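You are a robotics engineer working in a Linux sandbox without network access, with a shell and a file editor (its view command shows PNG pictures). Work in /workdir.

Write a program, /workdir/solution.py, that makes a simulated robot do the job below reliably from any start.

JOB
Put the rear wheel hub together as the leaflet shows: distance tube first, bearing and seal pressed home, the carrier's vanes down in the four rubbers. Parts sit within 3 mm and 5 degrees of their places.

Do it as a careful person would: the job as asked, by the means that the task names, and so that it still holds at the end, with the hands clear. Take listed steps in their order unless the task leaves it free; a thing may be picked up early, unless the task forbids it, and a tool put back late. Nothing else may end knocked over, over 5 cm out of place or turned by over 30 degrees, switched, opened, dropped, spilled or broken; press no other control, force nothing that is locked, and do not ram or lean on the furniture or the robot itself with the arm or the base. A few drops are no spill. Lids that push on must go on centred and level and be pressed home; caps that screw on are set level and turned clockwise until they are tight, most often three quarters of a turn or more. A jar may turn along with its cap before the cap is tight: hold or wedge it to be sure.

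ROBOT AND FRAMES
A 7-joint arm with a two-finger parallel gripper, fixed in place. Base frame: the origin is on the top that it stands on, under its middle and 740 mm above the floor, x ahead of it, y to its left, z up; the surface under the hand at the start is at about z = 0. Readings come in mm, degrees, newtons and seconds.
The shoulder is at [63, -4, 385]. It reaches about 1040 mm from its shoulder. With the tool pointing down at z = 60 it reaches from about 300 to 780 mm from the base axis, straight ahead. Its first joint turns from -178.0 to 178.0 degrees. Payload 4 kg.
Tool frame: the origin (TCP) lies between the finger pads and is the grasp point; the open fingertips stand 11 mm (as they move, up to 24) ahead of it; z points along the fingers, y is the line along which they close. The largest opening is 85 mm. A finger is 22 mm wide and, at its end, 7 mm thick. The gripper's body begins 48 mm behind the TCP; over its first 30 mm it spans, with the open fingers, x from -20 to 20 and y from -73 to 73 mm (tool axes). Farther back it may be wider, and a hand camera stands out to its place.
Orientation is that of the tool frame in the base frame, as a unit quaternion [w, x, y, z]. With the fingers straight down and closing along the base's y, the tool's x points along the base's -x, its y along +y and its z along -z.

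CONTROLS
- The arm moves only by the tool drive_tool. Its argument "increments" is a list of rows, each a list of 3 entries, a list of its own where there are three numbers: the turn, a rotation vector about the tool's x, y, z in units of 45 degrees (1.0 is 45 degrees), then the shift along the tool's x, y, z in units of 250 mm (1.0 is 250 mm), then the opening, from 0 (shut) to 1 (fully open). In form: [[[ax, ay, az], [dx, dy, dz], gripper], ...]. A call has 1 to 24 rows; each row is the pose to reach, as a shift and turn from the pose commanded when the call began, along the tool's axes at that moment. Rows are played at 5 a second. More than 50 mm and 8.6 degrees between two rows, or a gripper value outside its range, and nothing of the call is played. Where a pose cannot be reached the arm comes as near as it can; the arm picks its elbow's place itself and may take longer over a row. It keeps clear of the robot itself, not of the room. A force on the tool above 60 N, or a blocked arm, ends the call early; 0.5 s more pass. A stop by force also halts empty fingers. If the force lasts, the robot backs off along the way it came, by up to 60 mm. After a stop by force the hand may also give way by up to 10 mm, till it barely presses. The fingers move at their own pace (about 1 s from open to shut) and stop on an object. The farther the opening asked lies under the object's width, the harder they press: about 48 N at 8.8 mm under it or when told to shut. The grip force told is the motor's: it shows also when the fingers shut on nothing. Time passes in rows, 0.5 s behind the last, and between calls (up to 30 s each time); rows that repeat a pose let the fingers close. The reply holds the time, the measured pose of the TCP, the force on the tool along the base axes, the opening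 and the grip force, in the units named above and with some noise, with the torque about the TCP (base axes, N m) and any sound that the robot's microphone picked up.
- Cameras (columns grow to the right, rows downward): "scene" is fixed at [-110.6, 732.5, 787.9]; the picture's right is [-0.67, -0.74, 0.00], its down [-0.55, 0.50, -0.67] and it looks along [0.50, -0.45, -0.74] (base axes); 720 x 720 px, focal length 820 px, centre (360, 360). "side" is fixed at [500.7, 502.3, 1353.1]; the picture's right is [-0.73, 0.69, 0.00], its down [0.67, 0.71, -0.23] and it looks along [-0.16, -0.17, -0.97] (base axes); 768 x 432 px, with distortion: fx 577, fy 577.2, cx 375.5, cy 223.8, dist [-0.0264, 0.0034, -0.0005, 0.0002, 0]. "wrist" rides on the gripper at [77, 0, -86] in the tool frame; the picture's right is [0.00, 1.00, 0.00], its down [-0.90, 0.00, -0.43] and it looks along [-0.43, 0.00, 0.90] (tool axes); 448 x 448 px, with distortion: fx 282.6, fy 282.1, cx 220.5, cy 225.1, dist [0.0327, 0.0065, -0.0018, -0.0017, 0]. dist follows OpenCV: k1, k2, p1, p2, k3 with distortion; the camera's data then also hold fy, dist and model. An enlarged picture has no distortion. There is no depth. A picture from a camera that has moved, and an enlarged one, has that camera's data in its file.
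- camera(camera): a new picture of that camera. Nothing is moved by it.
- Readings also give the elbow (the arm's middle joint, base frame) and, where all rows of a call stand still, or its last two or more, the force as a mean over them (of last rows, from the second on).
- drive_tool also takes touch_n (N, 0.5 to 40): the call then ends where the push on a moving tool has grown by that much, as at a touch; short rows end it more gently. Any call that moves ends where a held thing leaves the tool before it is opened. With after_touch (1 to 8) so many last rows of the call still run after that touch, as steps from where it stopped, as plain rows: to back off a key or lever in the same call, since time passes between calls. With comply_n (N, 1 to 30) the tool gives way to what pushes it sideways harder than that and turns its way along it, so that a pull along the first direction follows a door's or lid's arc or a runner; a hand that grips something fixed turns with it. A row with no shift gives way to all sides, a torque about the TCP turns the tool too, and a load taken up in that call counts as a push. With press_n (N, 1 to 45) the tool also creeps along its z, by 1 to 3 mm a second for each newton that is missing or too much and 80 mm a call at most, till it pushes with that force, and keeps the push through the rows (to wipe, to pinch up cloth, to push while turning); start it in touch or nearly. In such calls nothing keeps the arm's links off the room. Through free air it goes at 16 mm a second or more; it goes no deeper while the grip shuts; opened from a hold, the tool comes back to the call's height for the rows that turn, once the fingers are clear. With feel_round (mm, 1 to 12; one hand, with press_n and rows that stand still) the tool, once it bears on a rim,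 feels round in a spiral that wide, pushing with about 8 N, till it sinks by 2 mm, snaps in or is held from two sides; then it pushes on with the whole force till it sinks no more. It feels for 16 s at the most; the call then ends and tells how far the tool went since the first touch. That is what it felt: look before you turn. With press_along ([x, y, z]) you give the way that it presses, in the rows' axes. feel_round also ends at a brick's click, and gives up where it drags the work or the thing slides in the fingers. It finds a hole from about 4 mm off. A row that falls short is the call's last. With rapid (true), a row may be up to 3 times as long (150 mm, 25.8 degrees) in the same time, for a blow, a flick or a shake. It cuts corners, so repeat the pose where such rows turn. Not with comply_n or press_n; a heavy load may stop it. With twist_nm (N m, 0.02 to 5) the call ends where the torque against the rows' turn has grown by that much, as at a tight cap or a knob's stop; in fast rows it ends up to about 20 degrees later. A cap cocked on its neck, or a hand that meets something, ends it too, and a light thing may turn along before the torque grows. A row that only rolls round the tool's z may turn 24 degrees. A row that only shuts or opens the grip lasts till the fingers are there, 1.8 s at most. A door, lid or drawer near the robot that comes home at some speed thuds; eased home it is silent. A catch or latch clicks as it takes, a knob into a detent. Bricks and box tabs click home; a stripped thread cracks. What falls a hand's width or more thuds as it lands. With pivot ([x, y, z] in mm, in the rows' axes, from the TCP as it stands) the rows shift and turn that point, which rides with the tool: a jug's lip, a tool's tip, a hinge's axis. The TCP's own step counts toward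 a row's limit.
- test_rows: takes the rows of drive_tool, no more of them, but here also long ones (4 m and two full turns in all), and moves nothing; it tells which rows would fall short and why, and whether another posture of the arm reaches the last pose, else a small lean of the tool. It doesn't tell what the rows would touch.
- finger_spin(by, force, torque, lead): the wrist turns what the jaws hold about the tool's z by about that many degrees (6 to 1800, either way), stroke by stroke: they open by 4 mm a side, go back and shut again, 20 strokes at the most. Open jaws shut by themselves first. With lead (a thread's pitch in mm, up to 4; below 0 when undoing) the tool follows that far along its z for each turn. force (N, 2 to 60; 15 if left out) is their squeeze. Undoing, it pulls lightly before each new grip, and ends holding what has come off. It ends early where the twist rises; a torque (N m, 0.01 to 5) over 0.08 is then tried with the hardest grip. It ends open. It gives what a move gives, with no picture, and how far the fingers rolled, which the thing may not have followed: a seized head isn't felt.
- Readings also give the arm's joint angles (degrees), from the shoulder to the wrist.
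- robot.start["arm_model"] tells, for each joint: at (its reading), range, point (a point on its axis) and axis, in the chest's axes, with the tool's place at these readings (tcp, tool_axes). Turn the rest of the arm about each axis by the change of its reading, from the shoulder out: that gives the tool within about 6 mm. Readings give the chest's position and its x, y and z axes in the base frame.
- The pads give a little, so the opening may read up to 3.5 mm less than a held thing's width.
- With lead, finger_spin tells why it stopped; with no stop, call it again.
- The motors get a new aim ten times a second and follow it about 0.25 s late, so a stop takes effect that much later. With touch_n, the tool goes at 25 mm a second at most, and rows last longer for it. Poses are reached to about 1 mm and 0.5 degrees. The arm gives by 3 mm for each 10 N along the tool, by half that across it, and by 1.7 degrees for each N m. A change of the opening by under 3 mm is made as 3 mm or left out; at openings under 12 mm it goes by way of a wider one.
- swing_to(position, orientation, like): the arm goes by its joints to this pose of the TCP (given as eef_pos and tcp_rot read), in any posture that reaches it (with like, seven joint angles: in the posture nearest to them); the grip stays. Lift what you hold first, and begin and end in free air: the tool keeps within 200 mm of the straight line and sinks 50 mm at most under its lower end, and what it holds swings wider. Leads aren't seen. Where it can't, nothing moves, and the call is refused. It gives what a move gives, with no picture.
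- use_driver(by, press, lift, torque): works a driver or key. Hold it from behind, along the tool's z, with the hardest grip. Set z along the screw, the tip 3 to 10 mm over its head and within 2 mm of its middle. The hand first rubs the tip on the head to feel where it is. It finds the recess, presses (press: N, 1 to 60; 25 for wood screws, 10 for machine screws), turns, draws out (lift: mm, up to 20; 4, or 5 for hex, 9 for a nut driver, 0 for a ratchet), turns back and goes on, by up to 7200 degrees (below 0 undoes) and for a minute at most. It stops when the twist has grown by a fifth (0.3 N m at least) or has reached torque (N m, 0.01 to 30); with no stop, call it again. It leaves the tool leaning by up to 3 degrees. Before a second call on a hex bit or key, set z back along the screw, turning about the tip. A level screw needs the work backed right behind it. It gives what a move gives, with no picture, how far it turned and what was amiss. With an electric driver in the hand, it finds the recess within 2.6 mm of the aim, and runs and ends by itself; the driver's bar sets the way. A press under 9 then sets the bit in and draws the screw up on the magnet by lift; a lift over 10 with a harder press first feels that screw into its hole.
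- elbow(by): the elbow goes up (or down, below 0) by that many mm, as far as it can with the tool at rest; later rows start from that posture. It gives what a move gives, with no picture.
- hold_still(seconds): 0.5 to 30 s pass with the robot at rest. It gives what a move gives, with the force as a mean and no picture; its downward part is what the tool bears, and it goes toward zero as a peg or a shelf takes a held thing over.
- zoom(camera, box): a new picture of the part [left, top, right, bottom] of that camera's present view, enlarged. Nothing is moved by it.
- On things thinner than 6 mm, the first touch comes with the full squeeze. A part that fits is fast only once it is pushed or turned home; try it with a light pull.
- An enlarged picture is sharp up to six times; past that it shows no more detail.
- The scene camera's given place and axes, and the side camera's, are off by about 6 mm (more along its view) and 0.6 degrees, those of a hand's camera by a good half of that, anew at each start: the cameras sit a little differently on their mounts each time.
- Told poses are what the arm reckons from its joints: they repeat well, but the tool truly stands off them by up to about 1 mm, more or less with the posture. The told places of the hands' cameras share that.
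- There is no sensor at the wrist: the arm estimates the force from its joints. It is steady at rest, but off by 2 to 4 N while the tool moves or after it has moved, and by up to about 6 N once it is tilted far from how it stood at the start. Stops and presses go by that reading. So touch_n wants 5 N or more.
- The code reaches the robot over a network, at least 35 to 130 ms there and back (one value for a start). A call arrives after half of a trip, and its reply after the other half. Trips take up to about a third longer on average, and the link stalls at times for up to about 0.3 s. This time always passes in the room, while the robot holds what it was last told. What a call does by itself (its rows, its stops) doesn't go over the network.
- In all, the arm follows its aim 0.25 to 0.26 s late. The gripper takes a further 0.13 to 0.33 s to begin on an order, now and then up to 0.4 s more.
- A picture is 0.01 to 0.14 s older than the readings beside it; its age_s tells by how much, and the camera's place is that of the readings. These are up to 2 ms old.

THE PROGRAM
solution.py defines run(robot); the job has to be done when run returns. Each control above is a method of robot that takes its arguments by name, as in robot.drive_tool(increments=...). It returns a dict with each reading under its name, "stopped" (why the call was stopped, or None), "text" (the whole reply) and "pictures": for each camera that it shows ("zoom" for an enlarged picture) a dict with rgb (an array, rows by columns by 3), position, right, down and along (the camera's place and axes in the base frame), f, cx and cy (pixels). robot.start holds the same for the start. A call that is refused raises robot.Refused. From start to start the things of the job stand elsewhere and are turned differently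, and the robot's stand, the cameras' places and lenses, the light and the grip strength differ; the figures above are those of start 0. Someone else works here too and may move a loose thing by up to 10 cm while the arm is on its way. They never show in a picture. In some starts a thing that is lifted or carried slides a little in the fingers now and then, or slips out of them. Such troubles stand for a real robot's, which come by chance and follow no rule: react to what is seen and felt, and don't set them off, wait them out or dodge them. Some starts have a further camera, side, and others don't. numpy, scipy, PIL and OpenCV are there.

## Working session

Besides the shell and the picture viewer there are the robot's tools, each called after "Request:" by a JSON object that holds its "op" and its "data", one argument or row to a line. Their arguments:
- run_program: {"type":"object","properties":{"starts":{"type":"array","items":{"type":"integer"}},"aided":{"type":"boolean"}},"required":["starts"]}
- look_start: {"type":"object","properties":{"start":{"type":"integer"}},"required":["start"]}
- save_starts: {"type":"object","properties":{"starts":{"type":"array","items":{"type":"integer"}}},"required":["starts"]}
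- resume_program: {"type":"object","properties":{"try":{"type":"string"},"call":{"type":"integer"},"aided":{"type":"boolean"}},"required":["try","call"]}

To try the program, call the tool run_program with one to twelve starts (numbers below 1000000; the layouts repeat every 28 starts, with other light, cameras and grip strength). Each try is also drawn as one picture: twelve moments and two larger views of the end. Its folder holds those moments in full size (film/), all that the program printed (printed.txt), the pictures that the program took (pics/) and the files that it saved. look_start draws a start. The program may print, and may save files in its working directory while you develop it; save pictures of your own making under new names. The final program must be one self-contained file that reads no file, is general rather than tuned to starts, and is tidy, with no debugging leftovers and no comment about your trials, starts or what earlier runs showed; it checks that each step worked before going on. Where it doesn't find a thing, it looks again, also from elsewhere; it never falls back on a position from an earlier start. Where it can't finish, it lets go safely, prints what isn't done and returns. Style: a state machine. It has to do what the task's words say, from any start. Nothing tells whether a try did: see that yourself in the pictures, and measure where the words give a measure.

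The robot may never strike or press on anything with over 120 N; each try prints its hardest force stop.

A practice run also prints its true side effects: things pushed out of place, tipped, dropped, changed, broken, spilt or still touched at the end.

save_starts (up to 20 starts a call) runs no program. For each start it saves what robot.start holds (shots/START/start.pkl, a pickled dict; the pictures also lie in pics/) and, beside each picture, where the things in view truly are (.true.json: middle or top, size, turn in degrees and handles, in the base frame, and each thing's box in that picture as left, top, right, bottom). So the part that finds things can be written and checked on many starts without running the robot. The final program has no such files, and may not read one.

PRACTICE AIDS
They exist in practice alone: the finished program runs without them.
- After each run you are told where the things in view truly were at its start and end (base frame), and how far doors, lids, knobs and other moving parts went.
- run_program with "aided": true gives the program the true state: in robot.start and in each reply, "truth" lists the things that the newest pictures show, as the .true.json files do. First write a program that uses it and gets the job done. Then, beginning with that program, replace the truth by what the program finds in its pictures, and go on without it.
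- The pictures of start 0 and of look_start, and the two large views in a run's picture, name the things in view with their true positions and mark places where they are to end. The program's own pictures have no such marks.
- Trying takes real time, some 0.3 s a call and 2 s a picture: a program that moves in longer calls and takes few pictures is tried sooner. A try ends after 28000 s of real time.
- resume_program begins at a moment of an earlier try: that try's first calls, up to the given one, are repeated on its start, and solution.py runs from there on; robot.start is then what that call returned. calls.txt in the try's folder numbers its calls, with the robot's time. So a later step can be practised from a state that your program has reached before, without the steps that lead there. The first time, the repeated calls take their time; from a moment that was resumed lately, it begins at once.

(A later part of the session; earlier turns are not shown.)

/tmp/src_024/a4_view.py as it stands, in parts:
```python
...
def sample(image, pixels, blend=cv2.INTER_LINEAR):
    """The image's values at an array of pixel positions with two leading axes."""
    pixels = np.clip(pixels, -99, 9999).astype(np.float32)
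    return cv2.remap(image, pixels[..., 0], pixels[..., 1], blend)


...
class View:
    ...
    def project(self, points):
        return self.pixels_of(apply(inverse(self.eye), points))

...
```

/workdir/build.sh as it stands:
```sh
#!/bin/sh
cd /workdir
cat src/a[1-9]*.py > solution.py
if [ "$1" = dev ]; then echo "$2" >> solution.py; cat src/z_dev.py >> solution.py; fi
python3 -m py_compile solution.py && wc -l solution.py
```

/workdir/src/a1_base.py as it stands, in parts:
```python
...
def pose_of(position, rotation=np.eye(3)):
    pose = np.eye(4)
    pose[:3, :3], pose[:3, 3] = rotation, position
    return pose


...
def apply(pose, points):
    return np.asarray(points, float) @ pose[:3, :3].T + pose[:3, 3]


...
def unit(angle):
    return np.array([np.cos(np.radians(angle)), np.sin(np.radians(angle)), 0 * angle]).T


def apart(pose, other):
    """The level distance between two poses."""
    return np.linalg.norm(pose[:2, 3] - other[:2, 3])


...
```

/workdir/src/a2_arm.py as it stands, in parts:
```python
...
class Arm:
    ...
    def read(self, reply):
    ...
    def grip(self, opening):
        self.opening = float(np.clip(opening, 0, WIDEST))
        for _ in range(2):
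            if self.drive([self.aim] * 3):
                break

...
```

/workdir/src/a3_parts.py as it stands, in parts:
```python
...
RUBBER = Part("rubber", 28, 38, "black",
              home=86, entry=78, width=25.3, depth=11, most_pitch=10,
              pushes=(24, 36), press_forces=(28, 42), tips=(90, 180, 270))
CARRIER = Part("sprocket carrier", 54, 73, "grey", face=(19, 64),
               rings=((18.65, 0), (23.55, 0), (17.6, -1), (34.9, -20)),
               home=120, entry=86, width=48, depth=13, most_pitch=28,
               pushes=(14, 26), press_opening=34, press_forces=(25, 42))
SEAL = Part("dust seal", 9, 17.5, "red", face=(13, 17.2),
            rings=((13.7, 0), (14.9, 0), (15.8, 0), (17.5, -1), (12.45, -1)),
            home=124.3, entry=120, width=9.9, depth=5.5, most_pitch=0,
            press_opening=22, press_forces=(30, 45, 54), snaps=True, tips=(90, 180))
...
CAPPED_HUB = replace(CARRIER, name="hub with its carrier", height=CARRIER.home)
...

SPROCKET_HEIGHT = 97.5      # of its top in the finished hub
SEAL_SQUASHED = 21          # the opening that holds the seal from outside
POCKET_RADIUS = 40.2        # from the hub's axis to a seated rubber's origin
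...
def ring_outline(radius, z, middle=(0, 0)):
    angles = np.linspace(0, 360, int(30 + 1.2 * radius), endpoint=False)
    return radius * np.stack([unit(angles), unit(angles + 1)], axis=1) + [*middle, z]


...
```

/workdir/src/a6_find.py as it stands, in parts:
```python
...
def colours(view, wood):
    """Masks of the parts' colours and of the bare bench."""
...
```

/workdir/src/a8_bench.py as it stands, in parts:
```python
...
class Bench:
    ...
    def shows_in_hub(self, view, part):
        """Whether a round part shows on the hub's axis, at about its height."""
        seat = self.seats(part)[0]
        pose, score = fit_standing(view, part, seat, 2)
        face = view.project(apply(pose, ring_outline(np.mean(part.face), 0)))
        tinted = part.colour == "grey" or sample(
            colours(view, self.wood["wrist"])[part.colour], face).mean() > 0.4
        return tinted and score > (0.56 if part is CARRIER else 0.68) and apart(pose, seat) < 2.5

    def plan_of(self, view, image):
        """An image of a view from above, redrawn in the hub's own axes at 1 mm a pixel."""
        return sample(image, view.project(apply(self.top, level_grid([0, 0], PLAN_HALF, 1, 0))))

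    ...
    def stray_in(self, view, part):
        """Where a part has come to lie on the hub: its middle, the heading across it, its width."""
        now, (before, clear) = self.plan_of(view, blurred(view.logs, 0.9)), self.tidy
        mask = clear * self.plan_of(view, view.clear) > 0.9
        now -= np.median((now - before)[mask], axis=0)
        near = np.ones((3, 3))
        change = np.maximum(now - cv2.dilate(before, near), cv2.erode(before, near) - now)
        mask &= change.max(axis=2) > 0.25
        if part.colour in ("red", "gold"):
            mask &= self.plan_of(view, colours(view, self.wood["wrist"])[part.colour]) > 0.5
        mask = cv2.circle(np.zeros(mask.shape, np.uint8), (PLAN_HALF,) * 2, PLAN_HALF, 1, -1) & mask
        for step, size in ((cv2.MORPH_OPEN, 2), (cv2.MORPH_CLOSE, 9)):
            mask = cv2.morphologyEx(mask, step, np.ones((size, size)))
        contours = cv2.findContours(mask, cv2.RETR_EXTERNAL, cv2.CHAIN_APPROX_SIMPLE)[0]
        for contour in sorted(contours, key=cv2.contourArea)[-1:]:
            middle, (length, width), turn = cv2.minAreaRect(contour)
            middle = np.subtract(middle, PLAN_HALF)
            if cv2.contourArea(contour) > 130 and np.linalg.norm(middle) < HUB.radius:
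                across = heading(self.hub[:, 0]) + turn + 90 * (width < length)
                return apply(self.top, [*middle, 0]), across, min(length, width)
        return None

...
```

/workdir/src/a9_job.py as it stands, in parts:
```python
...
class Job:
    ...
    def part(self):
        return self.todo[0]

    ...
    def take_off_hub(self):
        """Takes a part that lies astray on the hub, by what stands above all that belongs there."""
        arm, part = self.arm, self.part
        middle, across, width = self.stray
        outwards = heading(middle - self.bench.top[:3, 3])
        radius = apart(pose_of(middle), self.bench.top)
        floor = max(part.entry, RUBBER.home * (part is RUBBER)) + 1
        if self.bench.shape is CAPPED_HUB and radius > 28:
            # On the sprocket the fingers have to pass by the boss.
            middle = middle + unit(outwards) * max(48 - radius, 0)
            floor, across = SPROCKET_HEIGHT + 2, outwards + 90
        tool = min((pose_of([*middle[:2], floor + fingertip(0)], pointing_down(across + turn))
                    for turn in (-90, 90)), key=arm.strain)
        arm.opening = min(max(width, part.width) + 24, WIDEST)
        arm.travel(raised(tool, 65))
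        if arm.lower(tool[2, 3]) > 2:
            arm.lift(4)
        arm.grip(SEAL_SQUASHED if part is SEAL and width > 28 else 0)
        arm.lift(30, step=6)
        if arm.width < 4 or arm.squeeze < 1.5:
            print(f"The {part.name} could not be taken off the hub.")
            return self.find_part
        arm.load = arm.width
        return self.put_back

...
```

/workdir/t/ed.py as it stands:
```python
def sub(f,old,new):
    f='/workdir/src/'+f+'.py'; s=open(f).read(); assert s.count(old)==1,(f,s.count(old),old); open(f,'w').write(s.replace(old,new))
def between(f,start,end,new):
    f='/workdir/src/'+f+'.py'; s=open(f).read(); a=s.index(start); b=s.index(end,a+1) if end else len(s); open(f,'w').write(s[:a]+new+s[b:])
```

```bash
cd /workdir && cat src/z_dev.py; cat t/ed.py t/sb.sh t/rv.py; ls runs | tail -30
```

```text
# ================= development only
import pickle, time, traceback
from PIL import Image
np.set_printoptions(suppress=True, linewidth=200, precision=1)
DEV = dict(clock=0, truth=[], n=0, log=open('log.txt', 'w'), views=[], ids={})
def L(*a):
    print('%6.1f' % DEV['clock'], *a, file=DEV['log'], flush=True)
def P(p): return '%s y%.1f l%.1f' % (p[:3, 3], heading(p[:, 0]), lean_of(p))
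def _truth(part, pose):
    T = [t for t in DEV['truth'] if t['name'].split()[-1] == part.name.split()[-1]]
    if not T: return ''
    c = apply(pose, [0, 0, -part.height / 2])
    t = min(T, key=lambda t: np.linalg.norm(c - t['centre']))
    return 'err %s yaw %s tilt %s' % (c - t['centre'], t['yaw'], t['tilt'])
def _save(view, outline, pose, tag):
    im = view.rgb.copy()
    for u in np.int32(np.round(view.project(apply(pose, outline[:, 0])))):
        if 0 <= u[0] < im.shape[1] and 0 <= u[1] < im.shape[0]: im[u[1], u[0]] = (0, 255, 0)
    DEV['n'] += 1
    Image.fromarray(im).save('f%03d_%s.jpg' % (DEV['n'], tag), quality=92)
    DEV['views'].append(dict(n=DEV['n'], tag=tag, pic=DEV['ids'][id(view.rgb)][0], f=view.focal, c=view.centre, eye=view.eye, tool=view.tool, pose=pose, w=DEV.get('w'), truth=DEV['truth']))
    return 'f%03d' % DEV['n']
def _wrap_fit(name):
    f = globals()[name]
    def g(view, part, pose, *a):
        r = f(view, part, pose, *a)
        if name == 'fit_turn':
            L('   turn %.1f s%.2f' % (heading(r[0][:, 0]), r[1]))
        else:
            L('  ', name, part.name, P(r[0]), 'moved', (r[0] - pose)[:3, 3], 's%.2f' % r[1], _truth(part, r[0]),
              _save(view, outline_of(part, view, r[0]), r[0], name[4:] + '_' + part.name.split()[-1]))
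        return r
    globals()[name] = g
for _n in ('fit_standing', 'fit_held', 'fit_turn'): _wrap_fit(_n)
def _wrap(cls, name, show):
    f = getattr(cls, name)
    def g(self, *a, **k):
        r = f(self, *a, **k); L('  ', name, show(self, r, *a)); return r
    g.__name__ = name
    setattr(cls, name, g)
_wrap(Arm, 'lower', lambda s, r, *a: 'left %.1f push %.1f at %s off %s %s' % (r, s.push, s.pose[:3, 3], (s.pose - DEV.get('goal', s.pose))[:2, 3], s.stopped[:30]))
_drive = Arm.drive
def _dr(self, path, **k):
    r = _drive(self, path, **k); DEV.setdefault('trace', []).append('%s>%s' % ((self.aim - path[-1] * 0)[:3, 3], (self.pose - self.aim)[:3, 3])); return r
Arm.drive = _dr
_settle = Arm.settle
def _se(self, goal, *a, **k):
    DEV['trace'] = []; DEV['goal'] = goal; _settle(self, goal, *a, **k); None
Arm.settle = _se
_wrap(Arm, 'settle', lambda s, r, g, *a: 'res %s %s' % ((g - s.pose)[:3, 3], vector_of(g[:3, :3] @ s.pose[:3, :3].T)))
_wrap(Arm, 'press', lambda s, r, *a: '%s z %.1f push %.1f %s %s' % (a, r, s.push, s.heard[:40].strip(), s.stopped[:60]))
_wrap(Arm, 'grip', lambda s, r, *a: '%s w %.1f f %.0f %s' % (a, s.width, s.squeeze, s.stopped[:60]))
_wrap(Arm, 'travel', lambda s, r, *a: '%s q %s' % (P(s.pose), np.round(s.joints).astype(int)))
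_wrap(Bench, 'note', lambda s, r, *a: '%s %s' % (a[1], [(k.name.split()[-1][:4], round(float(c), 2), int(p[0, 3]), int(p[1, 3])) for c, k, p in r[:9]]))
_bfit = Bench.fit
def _bf(self, view, part, guess, slack):
    r = _bfit(self, view, part, guess, slack)
    if not (part is RUBBER or stands(guess)):
        L('   blob', part.name, middle_of(part, r[0]), 'up', r[0][:3, 2], 's%.2f' % r[1], _truth(part, r[0]), _save(view, outline_of(part, view, r[0]), r[0], 'blob_' + part.name.split()[-1]))
    return r
Bench.fit = _bf
def _pockets(s, r, view):
    light = lambda pose, pts: np.median(sample(view.logs.mean(axis=2), view.project(apply(pose, pts))[None]))
    lobe = ring_outline(6, 0, (1, 17))[:, 0]; rim = light(s.hub, ring_outline(59.5, 0)[:, 0])
    return '%s %s' % (r, [(round(float(light(q, lobe) - rim), 2), round(float(light(q, lobe * [1, -1, 1]) - rim), 2)) for q in s.seats(RUBBER)])
_wrap(Bench, 'filled_pockets', _pockets)
def _shows(s, r, view, part):
    face = view.project(apply(s.seats(part)[0], ring_outline(np.mean(part.face), 0)))
    return '%s %s tint %.2f' % (part.name, r, sample(colours(view, s.wood["wrist"])[part.colour], face).mean())
_wrap(Bench, 'shows_in_hub', _shows)
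_cg = choose_grasp
def choose_grasp(arm, space, part, pose, *a):
    t0 = time.time(); g = _cg(arm, space, part, pose, *a)
    if g:
        pts = apply(g.tool(part, pose), hand_points(g.opening)); c = space.seen_gaps(pts); low = pts[:, 2] < 65
        L('   grasp yaw %.0f pitch %d tipping %d w %.0f aside %.0f direct %d t%.1f' % (g.yaw, g.pitch, g.tipping, g.width, g.aside, g.direct, time.time() - t0), 'gaps %.0f %.0f solid %.0f' % (c[low].min(initial=99), c[~low].min(initial=99), space.solid_gaps(pts).min()))
    return g
_cp = choose_parking
def choose_parking(arm, space, part, grasp, held, places):
    t0 = time.time(); p = _cp(arm, space, part, grasp, held, places)
    if p is not None:
        tool = p @ inverse(held); pts = apply(tool, hand_points(grasp.opening)); c = space.seen_gaps(pts); low = pts[:, 2] < 65
        L('   parking', middle_of(part, p), 'up', p[:3, 2], 'of', len(places), 'strain %.1f t%.1f' % (arm.strain(tool), time.time() - t0), 'gaps %.0f %.0f solid %.0f' % (c[low].min(initial=99), c[~low].min(initial=99), space.solid_gaps(pts).min()))
    return p
_wb = with_bridge_placed
def with_bridge_placed(view, pose):
    r = _wb(view, pose)
    own, other = (silhouette_of(view, RUBBER_BODIES, e) for e in (pose, pose @ twist([0, 0, -28, 180, 0, 0])))
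    B = [cv2.erode(a & (1 - b), np.ones((5, 5))) > 0 for a, b in ((own, other), (other, own))]
    L('   bridge', None if r is None else r[:3, 2], [(int(b.sum()), round(float(np.median(view.logs[b, 0] - view.logs[b, 2])), 2) if b.any() else 0) for b in B], _truth(RUBBER, pose)[-8:]); return r
def _state(name):
    f = getattr(Job, name)
    def g(self):
        DEV['part'] = self.todo[0].name.split()[-1] if self.todo else ''
        L(name.upper(), self.todo[0].name if self.todo else '', 'call', DEV.get('calls'))
        try: return f(self)
        except self.troubles as e:
            L('!! SETBACK', e); raise
    g.__name__ = name
    setattr(Job, name, g)
for _n, _f in list(vars(Job).items()):
    if callable(_f) and _f.__code__.co_argcount == 1 and _n not in ('run', 'holding', 'open_seats', 'release'): _state(_n)
try: DROPS
except NameError: DROPS = {}
_carry = Job.carry
def carry(self):
    name = self.part.name.split()[-1]; arm = self.arm
    rng = DEV.setdefault('rng', np.random.default_rng(int(abs(self.bench.hub[0, 3]) * 1000)))
    if self.parking is None and DROPS.get(name) and rng.random() < (0.6 if name == 'rubber' and not SCATTER else 1):
        lean = DROPS[name].pop(0)
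        arm.rise(rng.uniform(110, 170))
        try: arm.move(arm.aim @ twist([0, 0, 0, *(lean * unit(rng.choice([90., 270.]) + rng.uniform(-25, 25)))]))
        except Setback: pass
        shut = arm.opening; arm.grip(arm.width + 14); arm.grip(shut); L('   DROPPED', name)
        print('  dropped', name); raise Setback('dropped')
    return _carry(self)
Job.carry = carry
try: SCATTER
except NameError: SCATTER = None
if SCATTER:
    MOST_SETBACKS = 4
    _init, _pg, _conf = Job.__init__, Job.plan_grasp, Bench.confirm
    def init(self, robot):
        _init(self, robot); self.todo = [dict(tube=TUBE, collar=COLLAR, seal=SEAL, rubber=RUBBER, bearing=BEARING)[n] for n, _ in SCATTER] + [CARRIER]
        DEV['leans'] = [l for _, l in SCATTER]; DEV['others'] = []; arm_drop(self)
    def arm_drop(self):
        DROPS.clear(); DEV['others'] = []; DEV['sure'] = True
        if DEV['leans']: DROPS[self.part.name.split()[-1]] = [DEV['leans'].pop(0)]
    def next_part(self):
        self.todo.pop(0); self.setbacks = self.parkings = 0; self.bench.fallen = {}; arm_drop(self)
        return self.find_part if self.part is not CARRIER else self.withdraw
    def plan_grasp(self):
        if not any(DROPS.values()) and stands(self.place):
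            L('   UP AGAIN', self.part.name, _truth(self.part, self.place)); return next_part(self)
        if any(DROPS.values()): DEV['others'] = [t for t in DEV['all'].values() if np.linalg.norm(t - self.place[:2, 3]) > 15]
        return _pg(self)
    def confirm(self, part, lead, sides):
        if part is RUBBER and not any(DROPS.values()) and any(np.linalg.norm(t - lead[:2, 3]) < 25 for t in DEV['others']): return None
        return _conf(self, part, lead, sides)
    _gu = Job.give_up
    def give_up(self):
        L('   GAVE UP', self.part.name); _gu(self); return next_part(self)
    Job.__init__, Job.plan_grasp, Bench.confirm, Job.give_up = init, plan_grasp, confirm, give_up
try: HUBDROPS
except NameError: HUBDROPS = {}
_align = Job.align
def align(self):
    name = self.part.name.split()[-1]; arm = self.arm
    rng = DEV.setdefault('rng', np.random.default_rng(int(abs(self.bench.hub[0, 3]) * 1000)))
    if HUBDROPS.get(name) and rng.random() < (0.6 if name == 'rubber' else 1):
        HUBDROPS[name] -= 1
        tool = self.tool_at(self.part.entry + self.part.height + 16)
        tool = shifted(tool, self.bench.hub[:3, 3] * [1, 1, 0] - (tool @ self.held)[:3, 3] * [1, 1, 0] + 50 * np.sqrt(rng.random()) * unit(rng.uniform(0, 360)))
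        arm.travel(raised(tool, rng.uniform(0, 0.3) * max(205 - tool[2, 3], 0)) @ twist([0, 0, 0, 0, 0, rng.uniform(-40, 40)]), CARRY_HEIGHT)
        shut = arm.opening; arm.grip(arm.width + (6.4 if name == 'seal' else 10)); arm.lift(25); arm.grip(shut); L('   DROPPED over hub', name)
        raise Setback('dropped')
    return _align(self)
Job.align = align
_si = Bench.stray_in
def stray_in(self, view, part):
    r = _si(self, view, part)
    now, before = self.plan_of(view, blurred(view.logs, 0.9)), self.tidy[0]
    if np.abs(now - before).max() > 0:
        im = np.hstack([np.exp(before) - 6, np.exp(now) - 6]).clip(0, 255).astype(np.uint8)
        if r is not None:
            m = apply(inverse(self.top), r[0])[:2] + PLAN_HALF + [2 * PLAN_HALF + 1, 0]; d = unit(r[1] - heading(self.hub[:, 0]))[:2] * r[2] / 2
            cv2.line(im, np.int32(m - d), np.int32(m + d), (0, 255, 0))
        DEV['n'] += 1; Image.fromarray(im).save('f%03d_stray.png' % DEV['n'])
        L('   stray', r, 'f%03d' % DEV['n'], [(t['name'].split()[-1], np.array(t['centre']) - self.hub[:3, 3] * [1, 1, 0], t['tilt']) for t in DEV['truth'] if t['name'].split()[-1] == DEV.get('part')][:4])
    return r
Bench.stray_in = stray_in
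try: SKIP
except NameError: SKIP = 0
if SKIP:
    _init0 = Job.__init__
    def init0(self, robot):
        _init0(self, robot); self.todo = self.todo[SKIP:]; self.calibrated = SKIP > 6
    Job.__init__ = init0
class Spy:
    def __init__(self, robot): self._r = robot
    def __getattr__(self, name):
        f = getattr(self._r, name)
        if name in ('start', 'Refused'): return f
        def g(**k):
            r = f(**k); DEV['clock'] = r.get('clock', DEV['clock']); DEV['calls'] = DEV.get('calls', 0) + 1; DEV['w'] = r.get('grip_width') or DEV.get('w', 85)
            if name in ('zoom', 'camera'):
                DEV['truth'] = r.get('truth') or []; DEV['pics'] = DEV.get('pics', 0) + 1
                for t in DEV['truth']:
                    if 'rubber' in t['name']: DEV.setdefault('all', {})[tuple(t['centre'][:2])] = np.array(t['centre'][:2])
                for p in r['pictures'].values(): DEV['ids'][id(p['rgb'])] = (DEV['pics'], p['rgb'])
            h = r.get('text', '').partition('heard:')[2].strip()
            if 'short' in r.get('text', ''): L('   ~ SHORT', r['text'][r['text'].find('short') - 80:][:260].replace('\n', ' '), np.round(r['joint angles']).astype(int))
            if h or (r.get('stopped') and 'touch_n' not in k): L('   ~', name, 'heard', h[:50], 'stop', r.get('stopped'), 'w', r.get('grip_width'), r.get('eef_pos'))
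            return r
        return g
_print = print
def print(*a, **k):
    if 'file' in k or not str(a[0]).startswith(('The ', 'Setback in', '  dropped')) or 'put together' in str(a[0]): _print(*a, **k)
def run(robot):
    t0 = time.time()
    try: Job(Spy(robot)).run()
    except Exception: L(traceback.format_exc()); print(traceback.format_exc()[-700:])
    print('clock %.0f calls %d pics %d real %.0f' % (DEV['clock'], DEV['calls'], DEV['pics'], time.time() - t0))
    pickle.dump(DEV['views'], open('views.pkl', 'wb'))
def sub(f,old,new):
    f='/workdir/src/'+f+'.py'; s=open(f).read(); assert s.count(old)==1,(f,s.count(old),old); open(f,'w').write(s.replace(old,new))
def between(f,start,end,new):
    f='/workdir/src/'+f+'.py'; s=open(f).read(); a=s.index(start); b=s.index(end,a+1) if end else len(s); open(f,'w').write(s[:a]+new+s[b:])
#!/bin/sh
# setbacks and handling of a batch
for f in /workdir/runs/$1*/log.txt; do echo "== $(basename $(dirname $f))"; grep -E "SETBACK|DROPPED|UP AGAIN|GAVE UP|tipping -?90|direct 0|parking|stray|could not|Traceback|Error" $f | sed 's/  */ /g; s/!! SETBACK/!!/; s/aside [-0-9]* //' | cut -c1-130 | head -${2:-40}; done
import sys,glob,pickle,time,os; sys.path.insert(0,'/workdir')
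exec(compile(''.join(open(f).read() for f in sorted(glob.glob('/workdir/src/a[1-9]*.py'))),'src','exec'))
from mont import mont
from PIL import Image
np.set_printoptions(suppress=True,linewidth=200,precision=2)
PARTS={p.name.split()[-1]:p for p in (HUB,TUBE,BEARING,RUBBER,CARRIER,SEAL,COLLAR)}
def P(p): return '%s y%.1f l%.1f' % (p[:3, 3], heading(p[:, 0]), lean_of(p))
def views(run):
    d=glob.glob('/workdir/runs/'+run+'*')[0]; D=pickle.load(open(d+'/views.pkl','rb')); pics=sorted(glob.glob(d+'/pics/*zoom*.png'),key=lambda f:int(os.path.basename(f).split('_')[0])); out={}
    for e in D:
        rgb=e['rgb'] if 'rgb' in e else np.array(Image.open(pics[e['pic']-3]).convert('RGB'))
        v=View(dict(rgb=rgb,f=e['f'],cx=e['c'][0]+.5,cy=e['c'][1]+.5),e['eye'],e['tool']); v.e=e
        if v.tool is not None:
            for box in finger_boxes(e['w'] or 25.3): v.hide(apply(v.tool,box_corners(*box)))
        out[e['n']]=v
    return out
def draw(v,o,pose,im=None,col=(0,255,0),k=1):
    if im is None: im=cv2.resize((255*(v.rgb/255)**.6).astype(np.uint8),None,fx=k,fy=k,interpolation=cv2.INTER_CUBIC)
    for u in np.int32(np.round((v.project(apply(pose,o[:,0]))+.5)*k-.5)):
        if 0<=u[0]<im.shape[1] and 0<=u[1]<im.shape[0]: im[u[1],u[0]]=col
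    return im
034_start96
034_start97
035_start113
035_start114
035_start115
035_start116
035_start117
035_start118
036_start119
036_start120
036_start121
036_start122
036_start123
036_start124
037_start124
038_start124
039_start124
040_start124
041_start140
041_start141
041_start142
041_start143
041_start144
041_start152
042_start145
042_start146
042_start147
042_start148
042_start149
042_start150
```

```bash
cd /workdir && cat > /tmp/e1.py <<'EOF'
exec(open('/workdir/t/ed.py').read())
sub('a8_bench','''        face = view.project(apply(pose, ring_outline(np.mean(part.face), 0)))
        tinted = part.colour == "grey" or sample(
            colours(view, self.wood["wrist"])[part.colour], face).mean() > 0.4
        return tinted and score > (0.56 if part is CARRIER else 0.68) and apart(pose, seat) < 2.5
''','''        face = view.project(apply(pose, ring_outline(np.mean(part.face), 0)))
        if part is SEAL and sample(colours(view, self.wood["wrist"])["red"], face).mean() < 0.4:
            return False
        return score > (0.56 if part is CARRIER else 0.68) and apart(pose, seat) < 2.5
''')
sub('a8_bench','''        if part.colour in ("red", "gold"):
            mask &= self.plan_of(view, colours(view, self.wood["wrist"])[part.colour]) > 0.5
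''','''        if part is SEAL:
            mask &= self.plan_of(view, colours(view, self.wood["wrist"])["red"]) > 0.5
''')
between('a9_job','''        floor = max(part.entry, RUBBER.home * (part is RUBBER)) + 1''','''        tool = min((pose_of([*middle[:2], floor''','''        floor = max(part.entry, RUBBER.home * (part is RUBBER)) + 1
        flat_seal = part is SEAL and width > 28
        if self.bench.shape is CAPPED_HUB and radius > 28:
            # On the sprocket the fingers have to pass by the boss.
            middle = middle + unit(outwards) * max((48 if flat_seal else 38) - radius, 0)
            floor, across = (SPROCKET_HEIGHT if flat_seal else NUT_HEIGHT) + 1.5, outwards + 90
''')
sub('a9_job','arm.grip(SEAL_SQUASHED if part is SEAL and width > 28 else 0)','arm.grip(SEAL_SQUASHED if flat_seal else 0)')
sub('a3_parts','''SPROCKET_HEIGHT = 97.5      # of its top in the finished hub
''','''SPROCKET_HEIGHT = 98.0      # of its top in the finished hub
NUT_HEIGHT = 104.4          # of the nuts' tops on it
''')
EOF
python3 /tmp/e1.py && ./build.sh dev && grep -n "flat_seal" -B3 -A3 src/a9_job.py | head -40
```

```text
2045 solution.py
103-        outwards = heading(middle - self.bench.top[:3, 3])
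104-        radius = apart(pose_of(middle), self.bench.top)
105-        floor = max(part.entry, RUBBER.home * (part is RUBBER)) + 1
106:        flat_seal = part is SEAL and width > 28
107-        if self.bench.shape is CAPPED_HUB and radius > 28:
108-            # On the sprocket the fingers have to pass by the boss.
109:            middle = middle + unit(outwards) * max((48 if flat_seal else 38) - radius, 0)
110:            floor, across = (SPROCKET_HEIGHT if flat_seal else NUT_HEIGHT) + 1.5, outwards + 90
111-        tool = min((pose_of([*middle[:2], floor + fingertip(0)], pointing_down(across + turn))
112-                    for turn in (-90, 90)), key=arm.strain)
113-        arm.opening = min(max(width, part.width) + 24, WIDEST)
114-        arm.travel(raised(tool, 65))
115-        if arm.lower(tool[2, 3]) > 2:
116-            arm.lift(4)
117:        arm.grip(SEAL_SQUASHED if flat_seal else 0)
118-        arm.lift(30, step=6)
119-        if arm.width < 4 or arm.squeeze < 1.5:
120-            print(f"The {part.name} could not be taken off the hub.")
```

Request:
{"op": "run_program", "data": {
  "starts": [168,169,170,171,172,173,174,175,176,177,178,179],
  "aided": true
}}

```text
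start 168: the program ran to its end; ended at 621 s after 444 calls; force stops 0; side effects: none; picture: runs/043_start168/film.png
truly, at the start (base frame, mm): rear wheel hub middle [299.0, 231.0, 39.0], turned -96.0 degrees; long distance tube middle [144.0, 176.0, 28.0], turned 48.0 degrees; sprocket carrier middle [112.0, 306.0, 27.0], turned 6.0 degrees; gold axle collar middle [577.0, 142.0, 13.0], turned -50.0 degrees; black damper rubber middle [367.0, 379.0, 14.0], turned -15.0 degrees; black damper rubber middle [294.0, 82.0, 14.0], turned 77.0 degrees; black damper rubber middle [492.0, 261.0, 14.0], turned -90.0 degrees; black damper rubber middle [549.0, 347.0, 14.0], turned 28.0 degrees; wheel bearing middle [432.0, 354.0, 6.0], turned 5.0 degrees; brown dust seal middle [259.0, 386.0, 5.0], turned -133.0 degrees
truly, at the end (base frame, mm): rear wheel hub middle [299.0, 231.0, 39.0], turned -96.0 degrees; long distance tube middle [299.0, 230.0, 42.0], turned 97.0 degrees; sprocket carrier middle [299.0, 231.0, 93.0], turned -7.0 degrees; gold axle collar middle [299.0, 232.0, 123.0], turned -27.0 degrees; black damper rubber middle [294.0, 191.0, 72.0], turned -96.0 degrees; black damper rubber middle [259.0, 236.0, 72.0], turned 173.0 degrees; black damper rubber middle [339.0, 227.0, 72.0], turned -6.0 degrees; black damper rubber middle [304.0, 272.0, 72.0], turned 83.0 degrees; wheel bearing middle [299.0, 231.0, 76.0], turned 30.0 degrees; brown dust seal middle [299.0, 231.0, 120.0], turned -154.0 degrees; leaflet middle [360.0, -87.0, 133.0], turned -180.0 degrees
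The hub is put together.
clock 621 calls 444 pics 90 real 701

start 169: the program ran to its end; ended at 700 s after 516 calls; force stops 0; side effects: none; picture: runs/043_start169/film.png
truly, at the start (base frame, mm): rear wheel hub middle [422.0, -293.0, 39.0], turned -27.0 degrees; long distance tube middle [435.0, -433.0, 28.0], turned 104.0 degrees; sprocket carrier middle [785.0, -186.0, 27.0], turned -19.0 degrees; gold axle collar middle [608.0, -374.0, 13.0], turned -145.0 degrees; black damper rubber middle [410.0, -149.0, 14.0], turned 108.0 degrees; black damper rubber middle [134.0, -193.0, 14.0], turned -30.0 degrees; black damper rubber middle [253.0, -200.0, 14.0], turned -63.0 degrees; black damper rubber middle [209.0, -322.0, 14.0], turned 136.0 degrees; wheel bearing middle [571.0, -243.0, 6.0], turned 91.0 degrees; brown dust seal middle [705.0, -329.0, 5.0], turned -29.0 degrees; leaflet middle [407.0, 53.0, 133.0], turned 1.0 degrees
truly, at the end (base frame, mm): rear wheel hub middle [422.0, -293.0, 39.0], turned -27.0 degrees; long distance tube middle [421.0, -293.0, 42.0], turned 100.0 degrees; sprocket carrier middle [423.0, -294.0, 93.0], turned -27.0 degrees; gold axle collar middle [423.0, -294.0, 123.0], turned -153.0 degrees; black damper rubber middle [441.0, -258.0, 72.0], turned 62.0 degrees; black damper rubber middle [404.0, -330.0, 72.0], turned -117.0 degrees; black damper rubber middle [386.0, -275.0, 72.0], turned 153.0 degrees; black damper rubber middle [458.0, -312.0, 72.0], turned -26.0 degrees; wheel bearing middle [422.0, -293.0, 76.0], turned 76.0 degrees; brown dust seal middle [423.0, -294.0, 120.0], turned -85.0 degrees; leaflet middle [407.0, 53.0, 133.0], turned 1.0 degrees
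The hub is put together.
clock 700 calls 516 pics 122 real 797

start 170: the program ran to its end; ended at 672 s after 478 calls; force stops 0; side effects: none; picture: runs/043_start170/film.png
truly, at the start (base frame, mm): rear wheel hub middle [443.0, 166.0, 39.0], turned 165.0 degrees; long distance tube middle [728.0, 206.0, 28.0], turned 126.0 degrees; sprocket carrier middle [627.0, 332.0, 27.0], turned -170.0 degrees; gold axle collar middle [529.0, -44.0, 13.0], turned 54.0 degrees; black damper rubber middle [383.0, -52.0, 14.0], turned -2.0 degrees; black damper rubber middle [296.0, -172.0, 14.0], turned -144.0 degrees; black damper rubber middle [467.0, -86.0, 14.0], turned -42.0 degrees; black damper rubber middle [291.0, 61.0, 14.0], turned 135.0 degrees; wheel bearing middle [618.0, 84.0, 6.0], turned 108.0 degrees; brown dust seal middle [802.0, 257.0, 5.0], turned 47.0 degrees; leaflet middle [242.0, 348.0, 133.0], turned 53.0 degrees
truly, at the end (base frame, mm): rear wheel hub middle [443.0, 166.0, 39.0], turned 165.0 degrees; long distance tube middle [442.0, 166.0, 42.0], turned 125.0 degrees; sprocket carrier middle [443.0, 167.0, 93.0], turned 165.0 degrees; gold axle collar middle [443.0, 167.0, 123.0], turned 83.0 degrees; black damper rubber middle [453.0, 205.0, 72.0], turned 75.0 degrees; black damper rubber middle [482.0, 156.0, 72.0], turned -14.0 degrees; black damper rubber middle [433.0, 127.0, 72.0], turned -104.0 degrees; black damper rubber middle [404.0, 177.0, 72.0], turned 165.0 degrees; wheel bearing middle [443.0, 166.0, 76.0], turned 129.0 degrees; brown dust seal middle [443.0, 167.0, 120.0], turned 63.0 degrees; leaflet middle [242.0, 348.0, 133.0], turned 53.0 degrees
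The hub is put together.
clock 672 calls 478 pics 108 real 736

start 171: the program ran to its end; ended at 1048 s after 721 calls; force stops 0; side effects: none; picture: runs/043_start171/film.png
truly, at the start (base frame, mm): rear wheel hub middle [482.0, 200.0, 39.0], turned -172.0 degrees; long distance tube middle [335.0, 317.0, 28.0], turned 41.0 degrees; sprocket carrier middle [191.0, 208.0, 27.0], turned -9.0 degrees; gold axle collar middle [45.0, 328.0, 13.0], turned 167.0 degrees; black damper rubber middle [645.0, 155.0, 14.0], turned 104.0 degrees; black damper rubber middle [394.0, 370.0, 14.0], turned 162.0 degrees; black damper rubber middle [335.0, 172.0, 14.0], turned 24.0 degrees; black damper rubber middle [484.0, 376.0, 14.0], turned 16.0 degrees; wheel bearing middle [298.0, 395.0, 6.0], turned -95.0 degrees; brown dust seal middle [44.0, 239.0, 5.0], turned -171.0 degrees; leaflet middle [392.0, -73.0, 133.0], turned -175.0 degrees; black flange nut middle [840.0, 155.0, 7.0], turned 180.0 degrees; white guide shoe middle [830.0, 246.0, 9.0], turned -90.0 degrees
truly, at the end (base frame, mm): rear wheel hub middle [482.0, 199.0, 39.0], turned -172.0 degrees; long distance tube middle [482.0, 199.0, 42.0], turned 14.0 degrees; sprocket carrier middle [483.0, 200.0, 93.0], turned 8.0 degrees; gold axle collar middle [484.0, 200.0, 123.0], turned 35.0 degrees; black damper rubber middle [443.0, 194.0, 72.0], turned -172.0 degrees; black damper rubber middle [477.0, 239.0, 72.0], turned 98.0 degrees; black damper rubber middle [522.0, 205.0, 72.0], turned 8.0 degrees; black damper rubber middle [488.0, 159.0, 72.0], turned -82.0 degrees; wheel bearing middle [482.0, 199.0, 76.0], turned -135.0 degrees; brown dust seal middle [483.0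, 200.0, 120.0], turned 116.0 degrees; leaflet middle [392.0, -73.0, 133.0], turned -175.0 degrees
The hub is put together.
clock 1048 calls 721 pics 197 real 1054

start 172: the program ran to its end; ended at 750 s after 569 calls; force stops 0; side effects: none; picture: runs/043_start172/film.png
truly, at the start (base frame, mm): rear wheel hub middle [426.0, -270.0, 39.0], turned -172.0 degrees; long distance tube middle [725.0, -388.0, 28.0], turned -180.0 degrees; sprocket carrier middle [665.0, -177.0, 27.0], turned -37.0 degrees; gold axle collar middle [80.0, -192.0, 13.0], turned -5.0 degrees; black damper rubber middle [252.0, -243.0, 14.0], turned -72.0 degrees; black damper rubber middle [369.0, -417.0, 14.0], turned -85.0 degrees; black damper rubber middle [100.0, -258.0, 14.0], turned 71.0 degrees; black damper rubber middle [347.0, -117.0, 14.0], turned 164.0 degrees; wheel bearing middle [508.0, -415.0, 6.0], turned 61.0 degrees; brown dust seal middle [575.0, -389.0, 5.0], turned -11.0 degrees; leaflet middle [457.0, 76.0, 133.0], turned -10.0 degrees
truly, at the end (base frame, mm): rear wheel hub middle [426.0, -270.0, 39.0], turned -172.0 degrees; long distance tube middle [425.0, -271.0, 42.0], turned -180.0 degrees; sprocket carrier middle [426.0, -270.0, 93.0], turned -82.0 degrees; gold axle collar middle [426.0, -271.0, 123.0], turned 47.0 degrees; black damper rubber middle [387.0, -276.0, 72.0], turned -171.0 degrees; black damper rubber middle [432.0, -310.0, 72.0], turned -81.0 degrees; black damper rubber middle [421.0, -230.0, 72.0], turned 98.0 degrees; black damper rubber middle [466.0, -265.0, 72.0], turned 7.0 degrees; wheel bearing middle [426.0, -270.0, 76.0], turned 71.0 degrees; brown dust seal middle [426.0, -270.0,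 120.0], turned -13.0 degrees; leaflet middle [457.0, 76.0, 133.0], turned -10.0 degrees
The hub is put together.
clock 750 calls 569 pics 178 real 868

start 173: the program ran to its end; ended at 640 s after 454 calls; force stops 0; side effects: none; picture: runs/043_start173/film.png
truly, at the start (base frame, mm): rear wheel hub middle [416.0, -252.0, 39.0], turned 10.0 degrees; long distance tube middle [507.0, -418.0, 28.0], turned -135.0 degrees; sprocket carrier middle [628.0, -259.0, 27.0], turned 70.0 degrees; gold axle collar middle [335.0, -386.0, 13.0], turned -41.0 degrees; black damper rubber middle [240.0, -214.0, 14.0], turned 67.0 degrees; black damper rubber middle [179.0, -391.0, 14.0], turned 86.0 degrees; black damper rubber middle [505.0, -106.0, 14.0], turned 98.0 degrees; black damper rubber middle [372.0, -92.0, 14.0], turned 165.0 degrees; wheel bearing middle [577.0, -398.0, 6.0], turned 40.0 degrees; brown dust seal middle [795.0, -399.0, 5.0], turned -123.0 degrees; leaflet middle [422.0, 85.0, 133.0], turned -4.0 degrees
truly, at the end (base frame, mm): rear wheel hub middle [416.0, -252.0, 39.0], turned 10.0 degrees; long distance tube middle [416.0, -252.0, 42.0], turned -124.0 degrees; sprocket carrier middle [416.0, -252.0, 93.0], turned 100.0 degrees; gold axle collar middle [416.0, -252.0, 123.0], turned -17.0 degrees; black damper rubber middle [410.0, -212.0, 72.0], turned 99.0 degrees; black damper rubber middle [377.0, -259.0, 72.0], turned -170.0 degrees; black damper rubber middle [456.0, -245.0, 72.0], turned 9.0 degrees; black damper rubber middle [424.0, -292.0, 72.0], turned -79.0 degrees; wheel bearing middle [416.0, -252.0, 76.0], turned 48.0 degrees; brown dust seal middle [416.0, -252.0, 120.0], turned -130.0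 degrees; leaflet middle [422.0, 85.0, 133.0], turned -4.0 degrees
The hub is put together.
clock 640 calls 454 pics 100 real 716

start 174: the program ran to its end; ended at 686 s after 485 calls; force stops 0; side effects: none; picture: runs/043_start174/film.png
truly, at the start (base frame, mm): rear wheel hub middle [452.0, 167.0, 39.0], turned 35.0 degrees; long distance tube middle [643.0, 165.0, 28.0], turned -109.0 degrees; sprocket carrier middle [612.0, 392.0, 27.0], turned -42.0 degrees; gold axle collar middle [295.0, -172.0, 13.0], turned 97.0 degrees; black damper rubber middle [310.0, 48.0, 14.0], turned -157.0 degrees; black damper rubber middle [427.0, -104.0, 14.0], turned -172.0 degrees; black damper rubber middle [468.0, -38.0, 14.0], turned 43.0 degrees; black damper rubber middle [343.0, -124.0, 14.0], turned 43.0 degrees; wheel bearing middle [630.0, 236.0, 6.0], turned -16.0 degrees; brown dust seal middle [601.0, 128.0, 5.0], turned 135.0 degrees
truly, at the end (base frame, mm): rear wheel hub middle [452.0, 167.0, 39.0], turned 35.0 degrees; long distance tube middle [452.0, 168.0, 42.0], turned -98.0 degrees; sprocket carrier middle [453.0, 167.0, 93.0], turned -56.0 degrees; gold axle collar middle [453.0, 167.0, 123.0], turned 147.0 degrees; black damper rubber middle [419.0, 144.0, 72.0], turned -145.0 degrees; black damper rubber middle [476.0, 134.0, 72.0], turned -55.0 degrees; black damper rubber middle [430.0, 200.0, 72.0], turned 124.0 degrees; black damper rubber middle [486.0, 190.0, 72.0], turned 34.0 degrees; wheel bearing middle [452.0, 167.0, 76.0], turned 64.0 degrees; brown dust seal middle [453.0, 167.0, 120.0], turned 136.0 degrees; leaflet middle [235.0, 303.0, 133.0], turned 57.0 degrees
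The hub is put together.
clock 686 calls 485 pics 108 real 744

start 175: the program ran to its end; ended at 610 s after 446 calls; force stops 0; side effects: none; picture: runs/043_start175/film.png
truly, at the start (base frame, mm): rear wheel hub middle [460.0, 113.0, 39.0], turned 144.0 degrees; long distance tube middle [586.0, 192.0, 28.0], turned 124.0 degrees; sprocket carrier middle [705.0, 407.0, 27.0], turned 78.0 degrees; gold axle collar middle [499.0, -36.0, 13.0], turned -25.0 degrees; black damper rubber middle [376.0, 211.0, 14.0], turned -56.0 degrees; black damper rubber middle [381.0, -132.0, 14.0], turned 129.0 degrees; black damper rubber middle [585.0, 70.0, 14.0], turned 139.0 degrees; black damper rubber middle [311.0, 7.0, 14.0], turned -49.0 degrees; wheel bearing middle [596.0, 312.0, 6.0], turned 32.0 degrees; brown dust seal middle [504.0, 322.0, 5.0], turned -60.0 degrees
truly, at the end (base frame, mm): rear wheel hub middle [460.0, 113.0, 39.0], turned 144.0 degrees; long distance tube middle [459.0, 114.0, 42.0], turned 114.0 degrees; sprocket carrier middle [461.0, 113.0, 93.0], turned 54.0 degrees; gold axle collar middle [460.0, 113.0, 123.0], turned -16.0 degrees; black damper rubber middle [436.0, 81.0, 72.0], turned -125.0 degrees; black damper rubber middle [484.0, 146.0, 72.0], turned 53.0 degrees; black damper rubber middle [427.0, 137.0, 72.0], turned 144.0 degrees; black damper rubber middle [493.0, 90.0, 72.0], turned -36.0 degrees; wheel bearing middle [460.0, 113.0, 76.0], turned 55.0 degrees; brown dust seal middle [461.0, 113.0, 120.0], turned -82.0 degrees; leaflet middle [265.0, 370.0, 133.0], turned 48.0 degrees
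The hub is put together.
clock 610 calls 446 pics 99 real 702

start 176: the program ran to its end; ended at 888 s after 628 calls; force stops 0; side effects: none; picture: runs/043_start176/film.png
truly, at the start (base frame, mm): rear wheel hub middle [509.0, 175.0, 39.0], turned 45.0 degrees; long distance tube middle [486.0, 21.0, 28.0], turned -31.0 degrees; sprocket carrier middle [626.0, 379.0, 27.0], turned -69.0 degrees; gold axle collar middle [585.0, -4.0, 13.0], turned 84.0 degrees; black damper rubber middle [363.0, 135.0, 14.0], turned -124.0 degrees; black damper rubber middle [325.0, -112.0, 14.0], turned -7.0 degrees; black damper rubber middle [401.0, -3.0, 14.0], turned -142.0 degrees; black damper rubber middle [313.0, 60.0, 14.0], turned -33.0 degrees; wheel bearing middle [608.0, 56.0, 6.0], turned 32.0 degrees; brown dust seal middle [677.0, 146.0, 5.0], turned 172.0 degrees; leaflet middle [306.0, 390.0, 133.0], turned 21.0 degrees
truly, at the end (base frame, mm): rear wheel hub middle [509.0, 175.0, 39.0], turned 45.0 degrees; long distance tube middle [509.0, 175.0, 42.0], turned -21.0 degrees; sprocket carrier middle [510.0, 175.0, 93.0], turned -46.0 degrees; gold axle collar middle [510.0, 175.0, 123.0], turned 98.0 degrees; black damper rubber middle [481.0, 204.0, 72.0], turned 134.0 degrees; black damper rubber middle [539.0, 203.0, 72.0], turned 43.0 degrees; black damper rubber middle [538.0, 146.0, 72.0], turned -45.0 degrees; black damper rubber middle [481.0, 146.0, 72.0], turned -135.0 degrees; wheel bearing middle [509.0, 175.0, 76.0], turned 49.0 degrees; brown dust seal middle [510.0, 175.0, 120.0], turned 167.0 degrees; leaflet middle [306.0, 390.0, 133.0], turned 21.0 degrees
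The hub is put together.
clock 888 calls 628 pics 157 real 925

start 177: the program ran to its end; ended at 1037 s after 737 calls; force stops 0; side effects: none; picture: runs/043_start177/film.png
truly, at the start (base frame, mm): rear wheel hub middle [448.0, -272.0, 39.0], turned 4.0 degrees; long distance tube middle [538.0, -399.0, 28.0], turned 141.0 degrees; sprocket carrier middle [660.0, -207.0, 27.0], turned 132.0 degrees; gold axle collar middle [165.0, -230.0, 13.0], turned 68.0 degrees; black damper rubber middle [269.0, -149.0, 14.0], turned 63.0 degrees; black damper rubber middle [265.0, -285.0, 14.0], turned 171.0 degrees; black damper rubber middle [174.0, -299.0, 14.0], turned -57.0 degrees; black damper rubber middle [468.0, -135.0, 14.0], turned 63.0 degrees; wheel bearing middle [759.0, -372.0, 6.0], turned -20.0 degrees; brown dust seal middle [657.0, -375.0, 5.0], turned -116.0 degrees; leaflet middle [454.0, 41.0, 133.0], turned -10.0 degrees
truly, at the end (base frame, mm): rear wheel hub middle [447.0, -268.0, 39.0], turned 3.0 degrees; long distance tube middle [446.0, -267.0, 42.0], turned 145.0 degrees; sprocket carrier middle [447.0, -268.0, 93.0], turned 92.0 degrees; gold axle collar middle [447.0, -268.0, 123.0], turned -67.0 degrees; black damper rubber middle [487.0, -266.0, 72.0], turned 3.0 degrees; black damper rubber middle [407.0, -270.0, 72.0], turned -178.0 degrees; black damper rubber middle [449.0, -308.0, 72.0], turned -87.0 degrees; black damper rubber middle [445.0, -228.0, 72.0], turned 93.0 degrees; wheel bearing middle [447.0, -268.0, 76.0], turned -42.0 degrees; brown dust seal middle [447.0, -268.0, 120.0], turned -145.0 degrees; leaflet middle [454.0, 41.0, 133.0], turned -10.0 degrees
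The hub is put together.
clock 1037 calls 737 pics 230 real 1111

start 178: the program ran to its end; ended at 796 s after 549 calls; force stops 0; side effects: none; picture: runs/043_start178/film.png
truly, at the start (base frame, mm): rear wheel hub middle [427.0, -270.0, 39.0], turned 175.0 degrees; long distance tube middle [328.0, -425.0, 28.0], turned -81.0 degrees; sprocket carrier middle [667.0, -178.0, 27.0], turned -67.0 degrees; gold axle collar middle [608.0, -381.0, 13.0], turned 89.0 degrees; black damper rubber middle [266.0, -350.0, 14.0], turned -165.0 degrees; black damper rubber middle [265.0, -270.0, 14.0], turned -95.0 degrees; black damper rubber middle [205.0, -193.0, 14.0], turned -66.0 degrees; black damper rubber middle [194.0, -37.0, 14.0], turned 83.0 degrees; wheel bearing middle [671.0, -355.0, 6.0], turned -54.0 degrees; brown dust seal middle [429.0, -398.0, 5.0], turned 17.0 degrees; white guide shoe middle [-30.0, -246.0, 9.0], turned 90.0 degrees; white guide shoe middle [-80.0, -246.0, 9.0], turned 90.0 degrees
truly, at the end (base frame, mm): rear wheel hub middle [427.0, -270.0, 39.0], turned 175.0 degrees; long distance tube middle [427.0, -270.0, 42.0], turned -55.0 degrees; sprocket carrier middle [427.0, -271.0, 93.0], turned -95.0 degrees; gold axle collar middle [427.0, -271.0, 123.0], turned 85.0 degrees; black damper rubber middle [387.0, -267.0, 72.0], turned 175.0 degrees; black damper rubber middle [431.0, -231.0, 72.0], turned 85.0 degrees; black damper rubber middle [424.0, -311.0, 72.0], turned -95.0 degrees; black damper rubber middle [467.0, -274.0, 72.0], turned -4.0 degrees; wheel bearing middle [427.0, -270.0, 76.0], turned -58.0 degrees; brown dust seal middle [427.0, -271.0, 120.0], turned 56.0 degrees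; leaflet middle [469.0, 67.0, 133.0], turned 5.0 degrees
The hub is put together.
clock 795 calls 549 pics 120 real 866

start 179: the program ran to its end; ended at 1299 s after 983 calls; force stops 0; side effects: hub collar on the floor; picture: runs/043_start179/film.png
truly, at the start (base frame, mm): rear wheel hub middle [418.0, 180.0, 39.0], turned 146.0 degrees; long distance tube middle [726.0, 233.0, 28.0], turned -128.0 degrees; sprocket carrier middle [590.0, 299.0, 27.0], turned 104.0 degrees; gold axle collar middle [559.0, -48.0, 13.0], turned -82.0 degrees; black damper rubber middle [507.0, 33.0, 14.0], turned -58.0 degrees; black damper rubber middle [331.0, -144.0, 14.0], turned 121.0 degrees; black damper rubber middle [370.0, 9.0, 14.0], turned -110.0 degrees; black damper rubber middle [225.0, 15.0, 14.0], turned -45.0 degrees; wheel bearing middle [593.0, 101.0, 6.0], turned 151.0 degrees; brown dust seal middle [778.0, 315.0, 5.0], turned 66.0 degrees; leaflet middle [263.0, 337.0, 133.0], turned 47.0 degrees
truly, at the end (base frame, mm): rear wheel hub middle [418.0, 180.0, 39.0], turned 146.0 degrees; long distance tube middle [418.0, 180.0, 42.0], turned -94.0 degrees; sprocket carrier middle [418.0, 180.0, 93.0], turned 146.0 degrees; gold axle collar middle [584.0, -749.0, -728.0], turned 2.0 degrees; black damper rubber middle [396.0, 147.0, 72.0], turned -123.0 degrees; black damper rubber middle [385.0, 203.0, 72.0], turned 146.0 degrees; black damper rubber middle [452.0, 158.0, 72.0], turned -34.0 degrees; black damper rubber middle [441.0, 214.0, 72.0], turned 55.0 degrees; wheel bearing middle [418.0, 180.0, 76.0], turned 163.0 degrees; brown dust seal middle [418.0, 180.0, 120.0], turned 85.0 degrees
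Not done: collar.
clock 1299 calls 983 pics 415 real 1415
```

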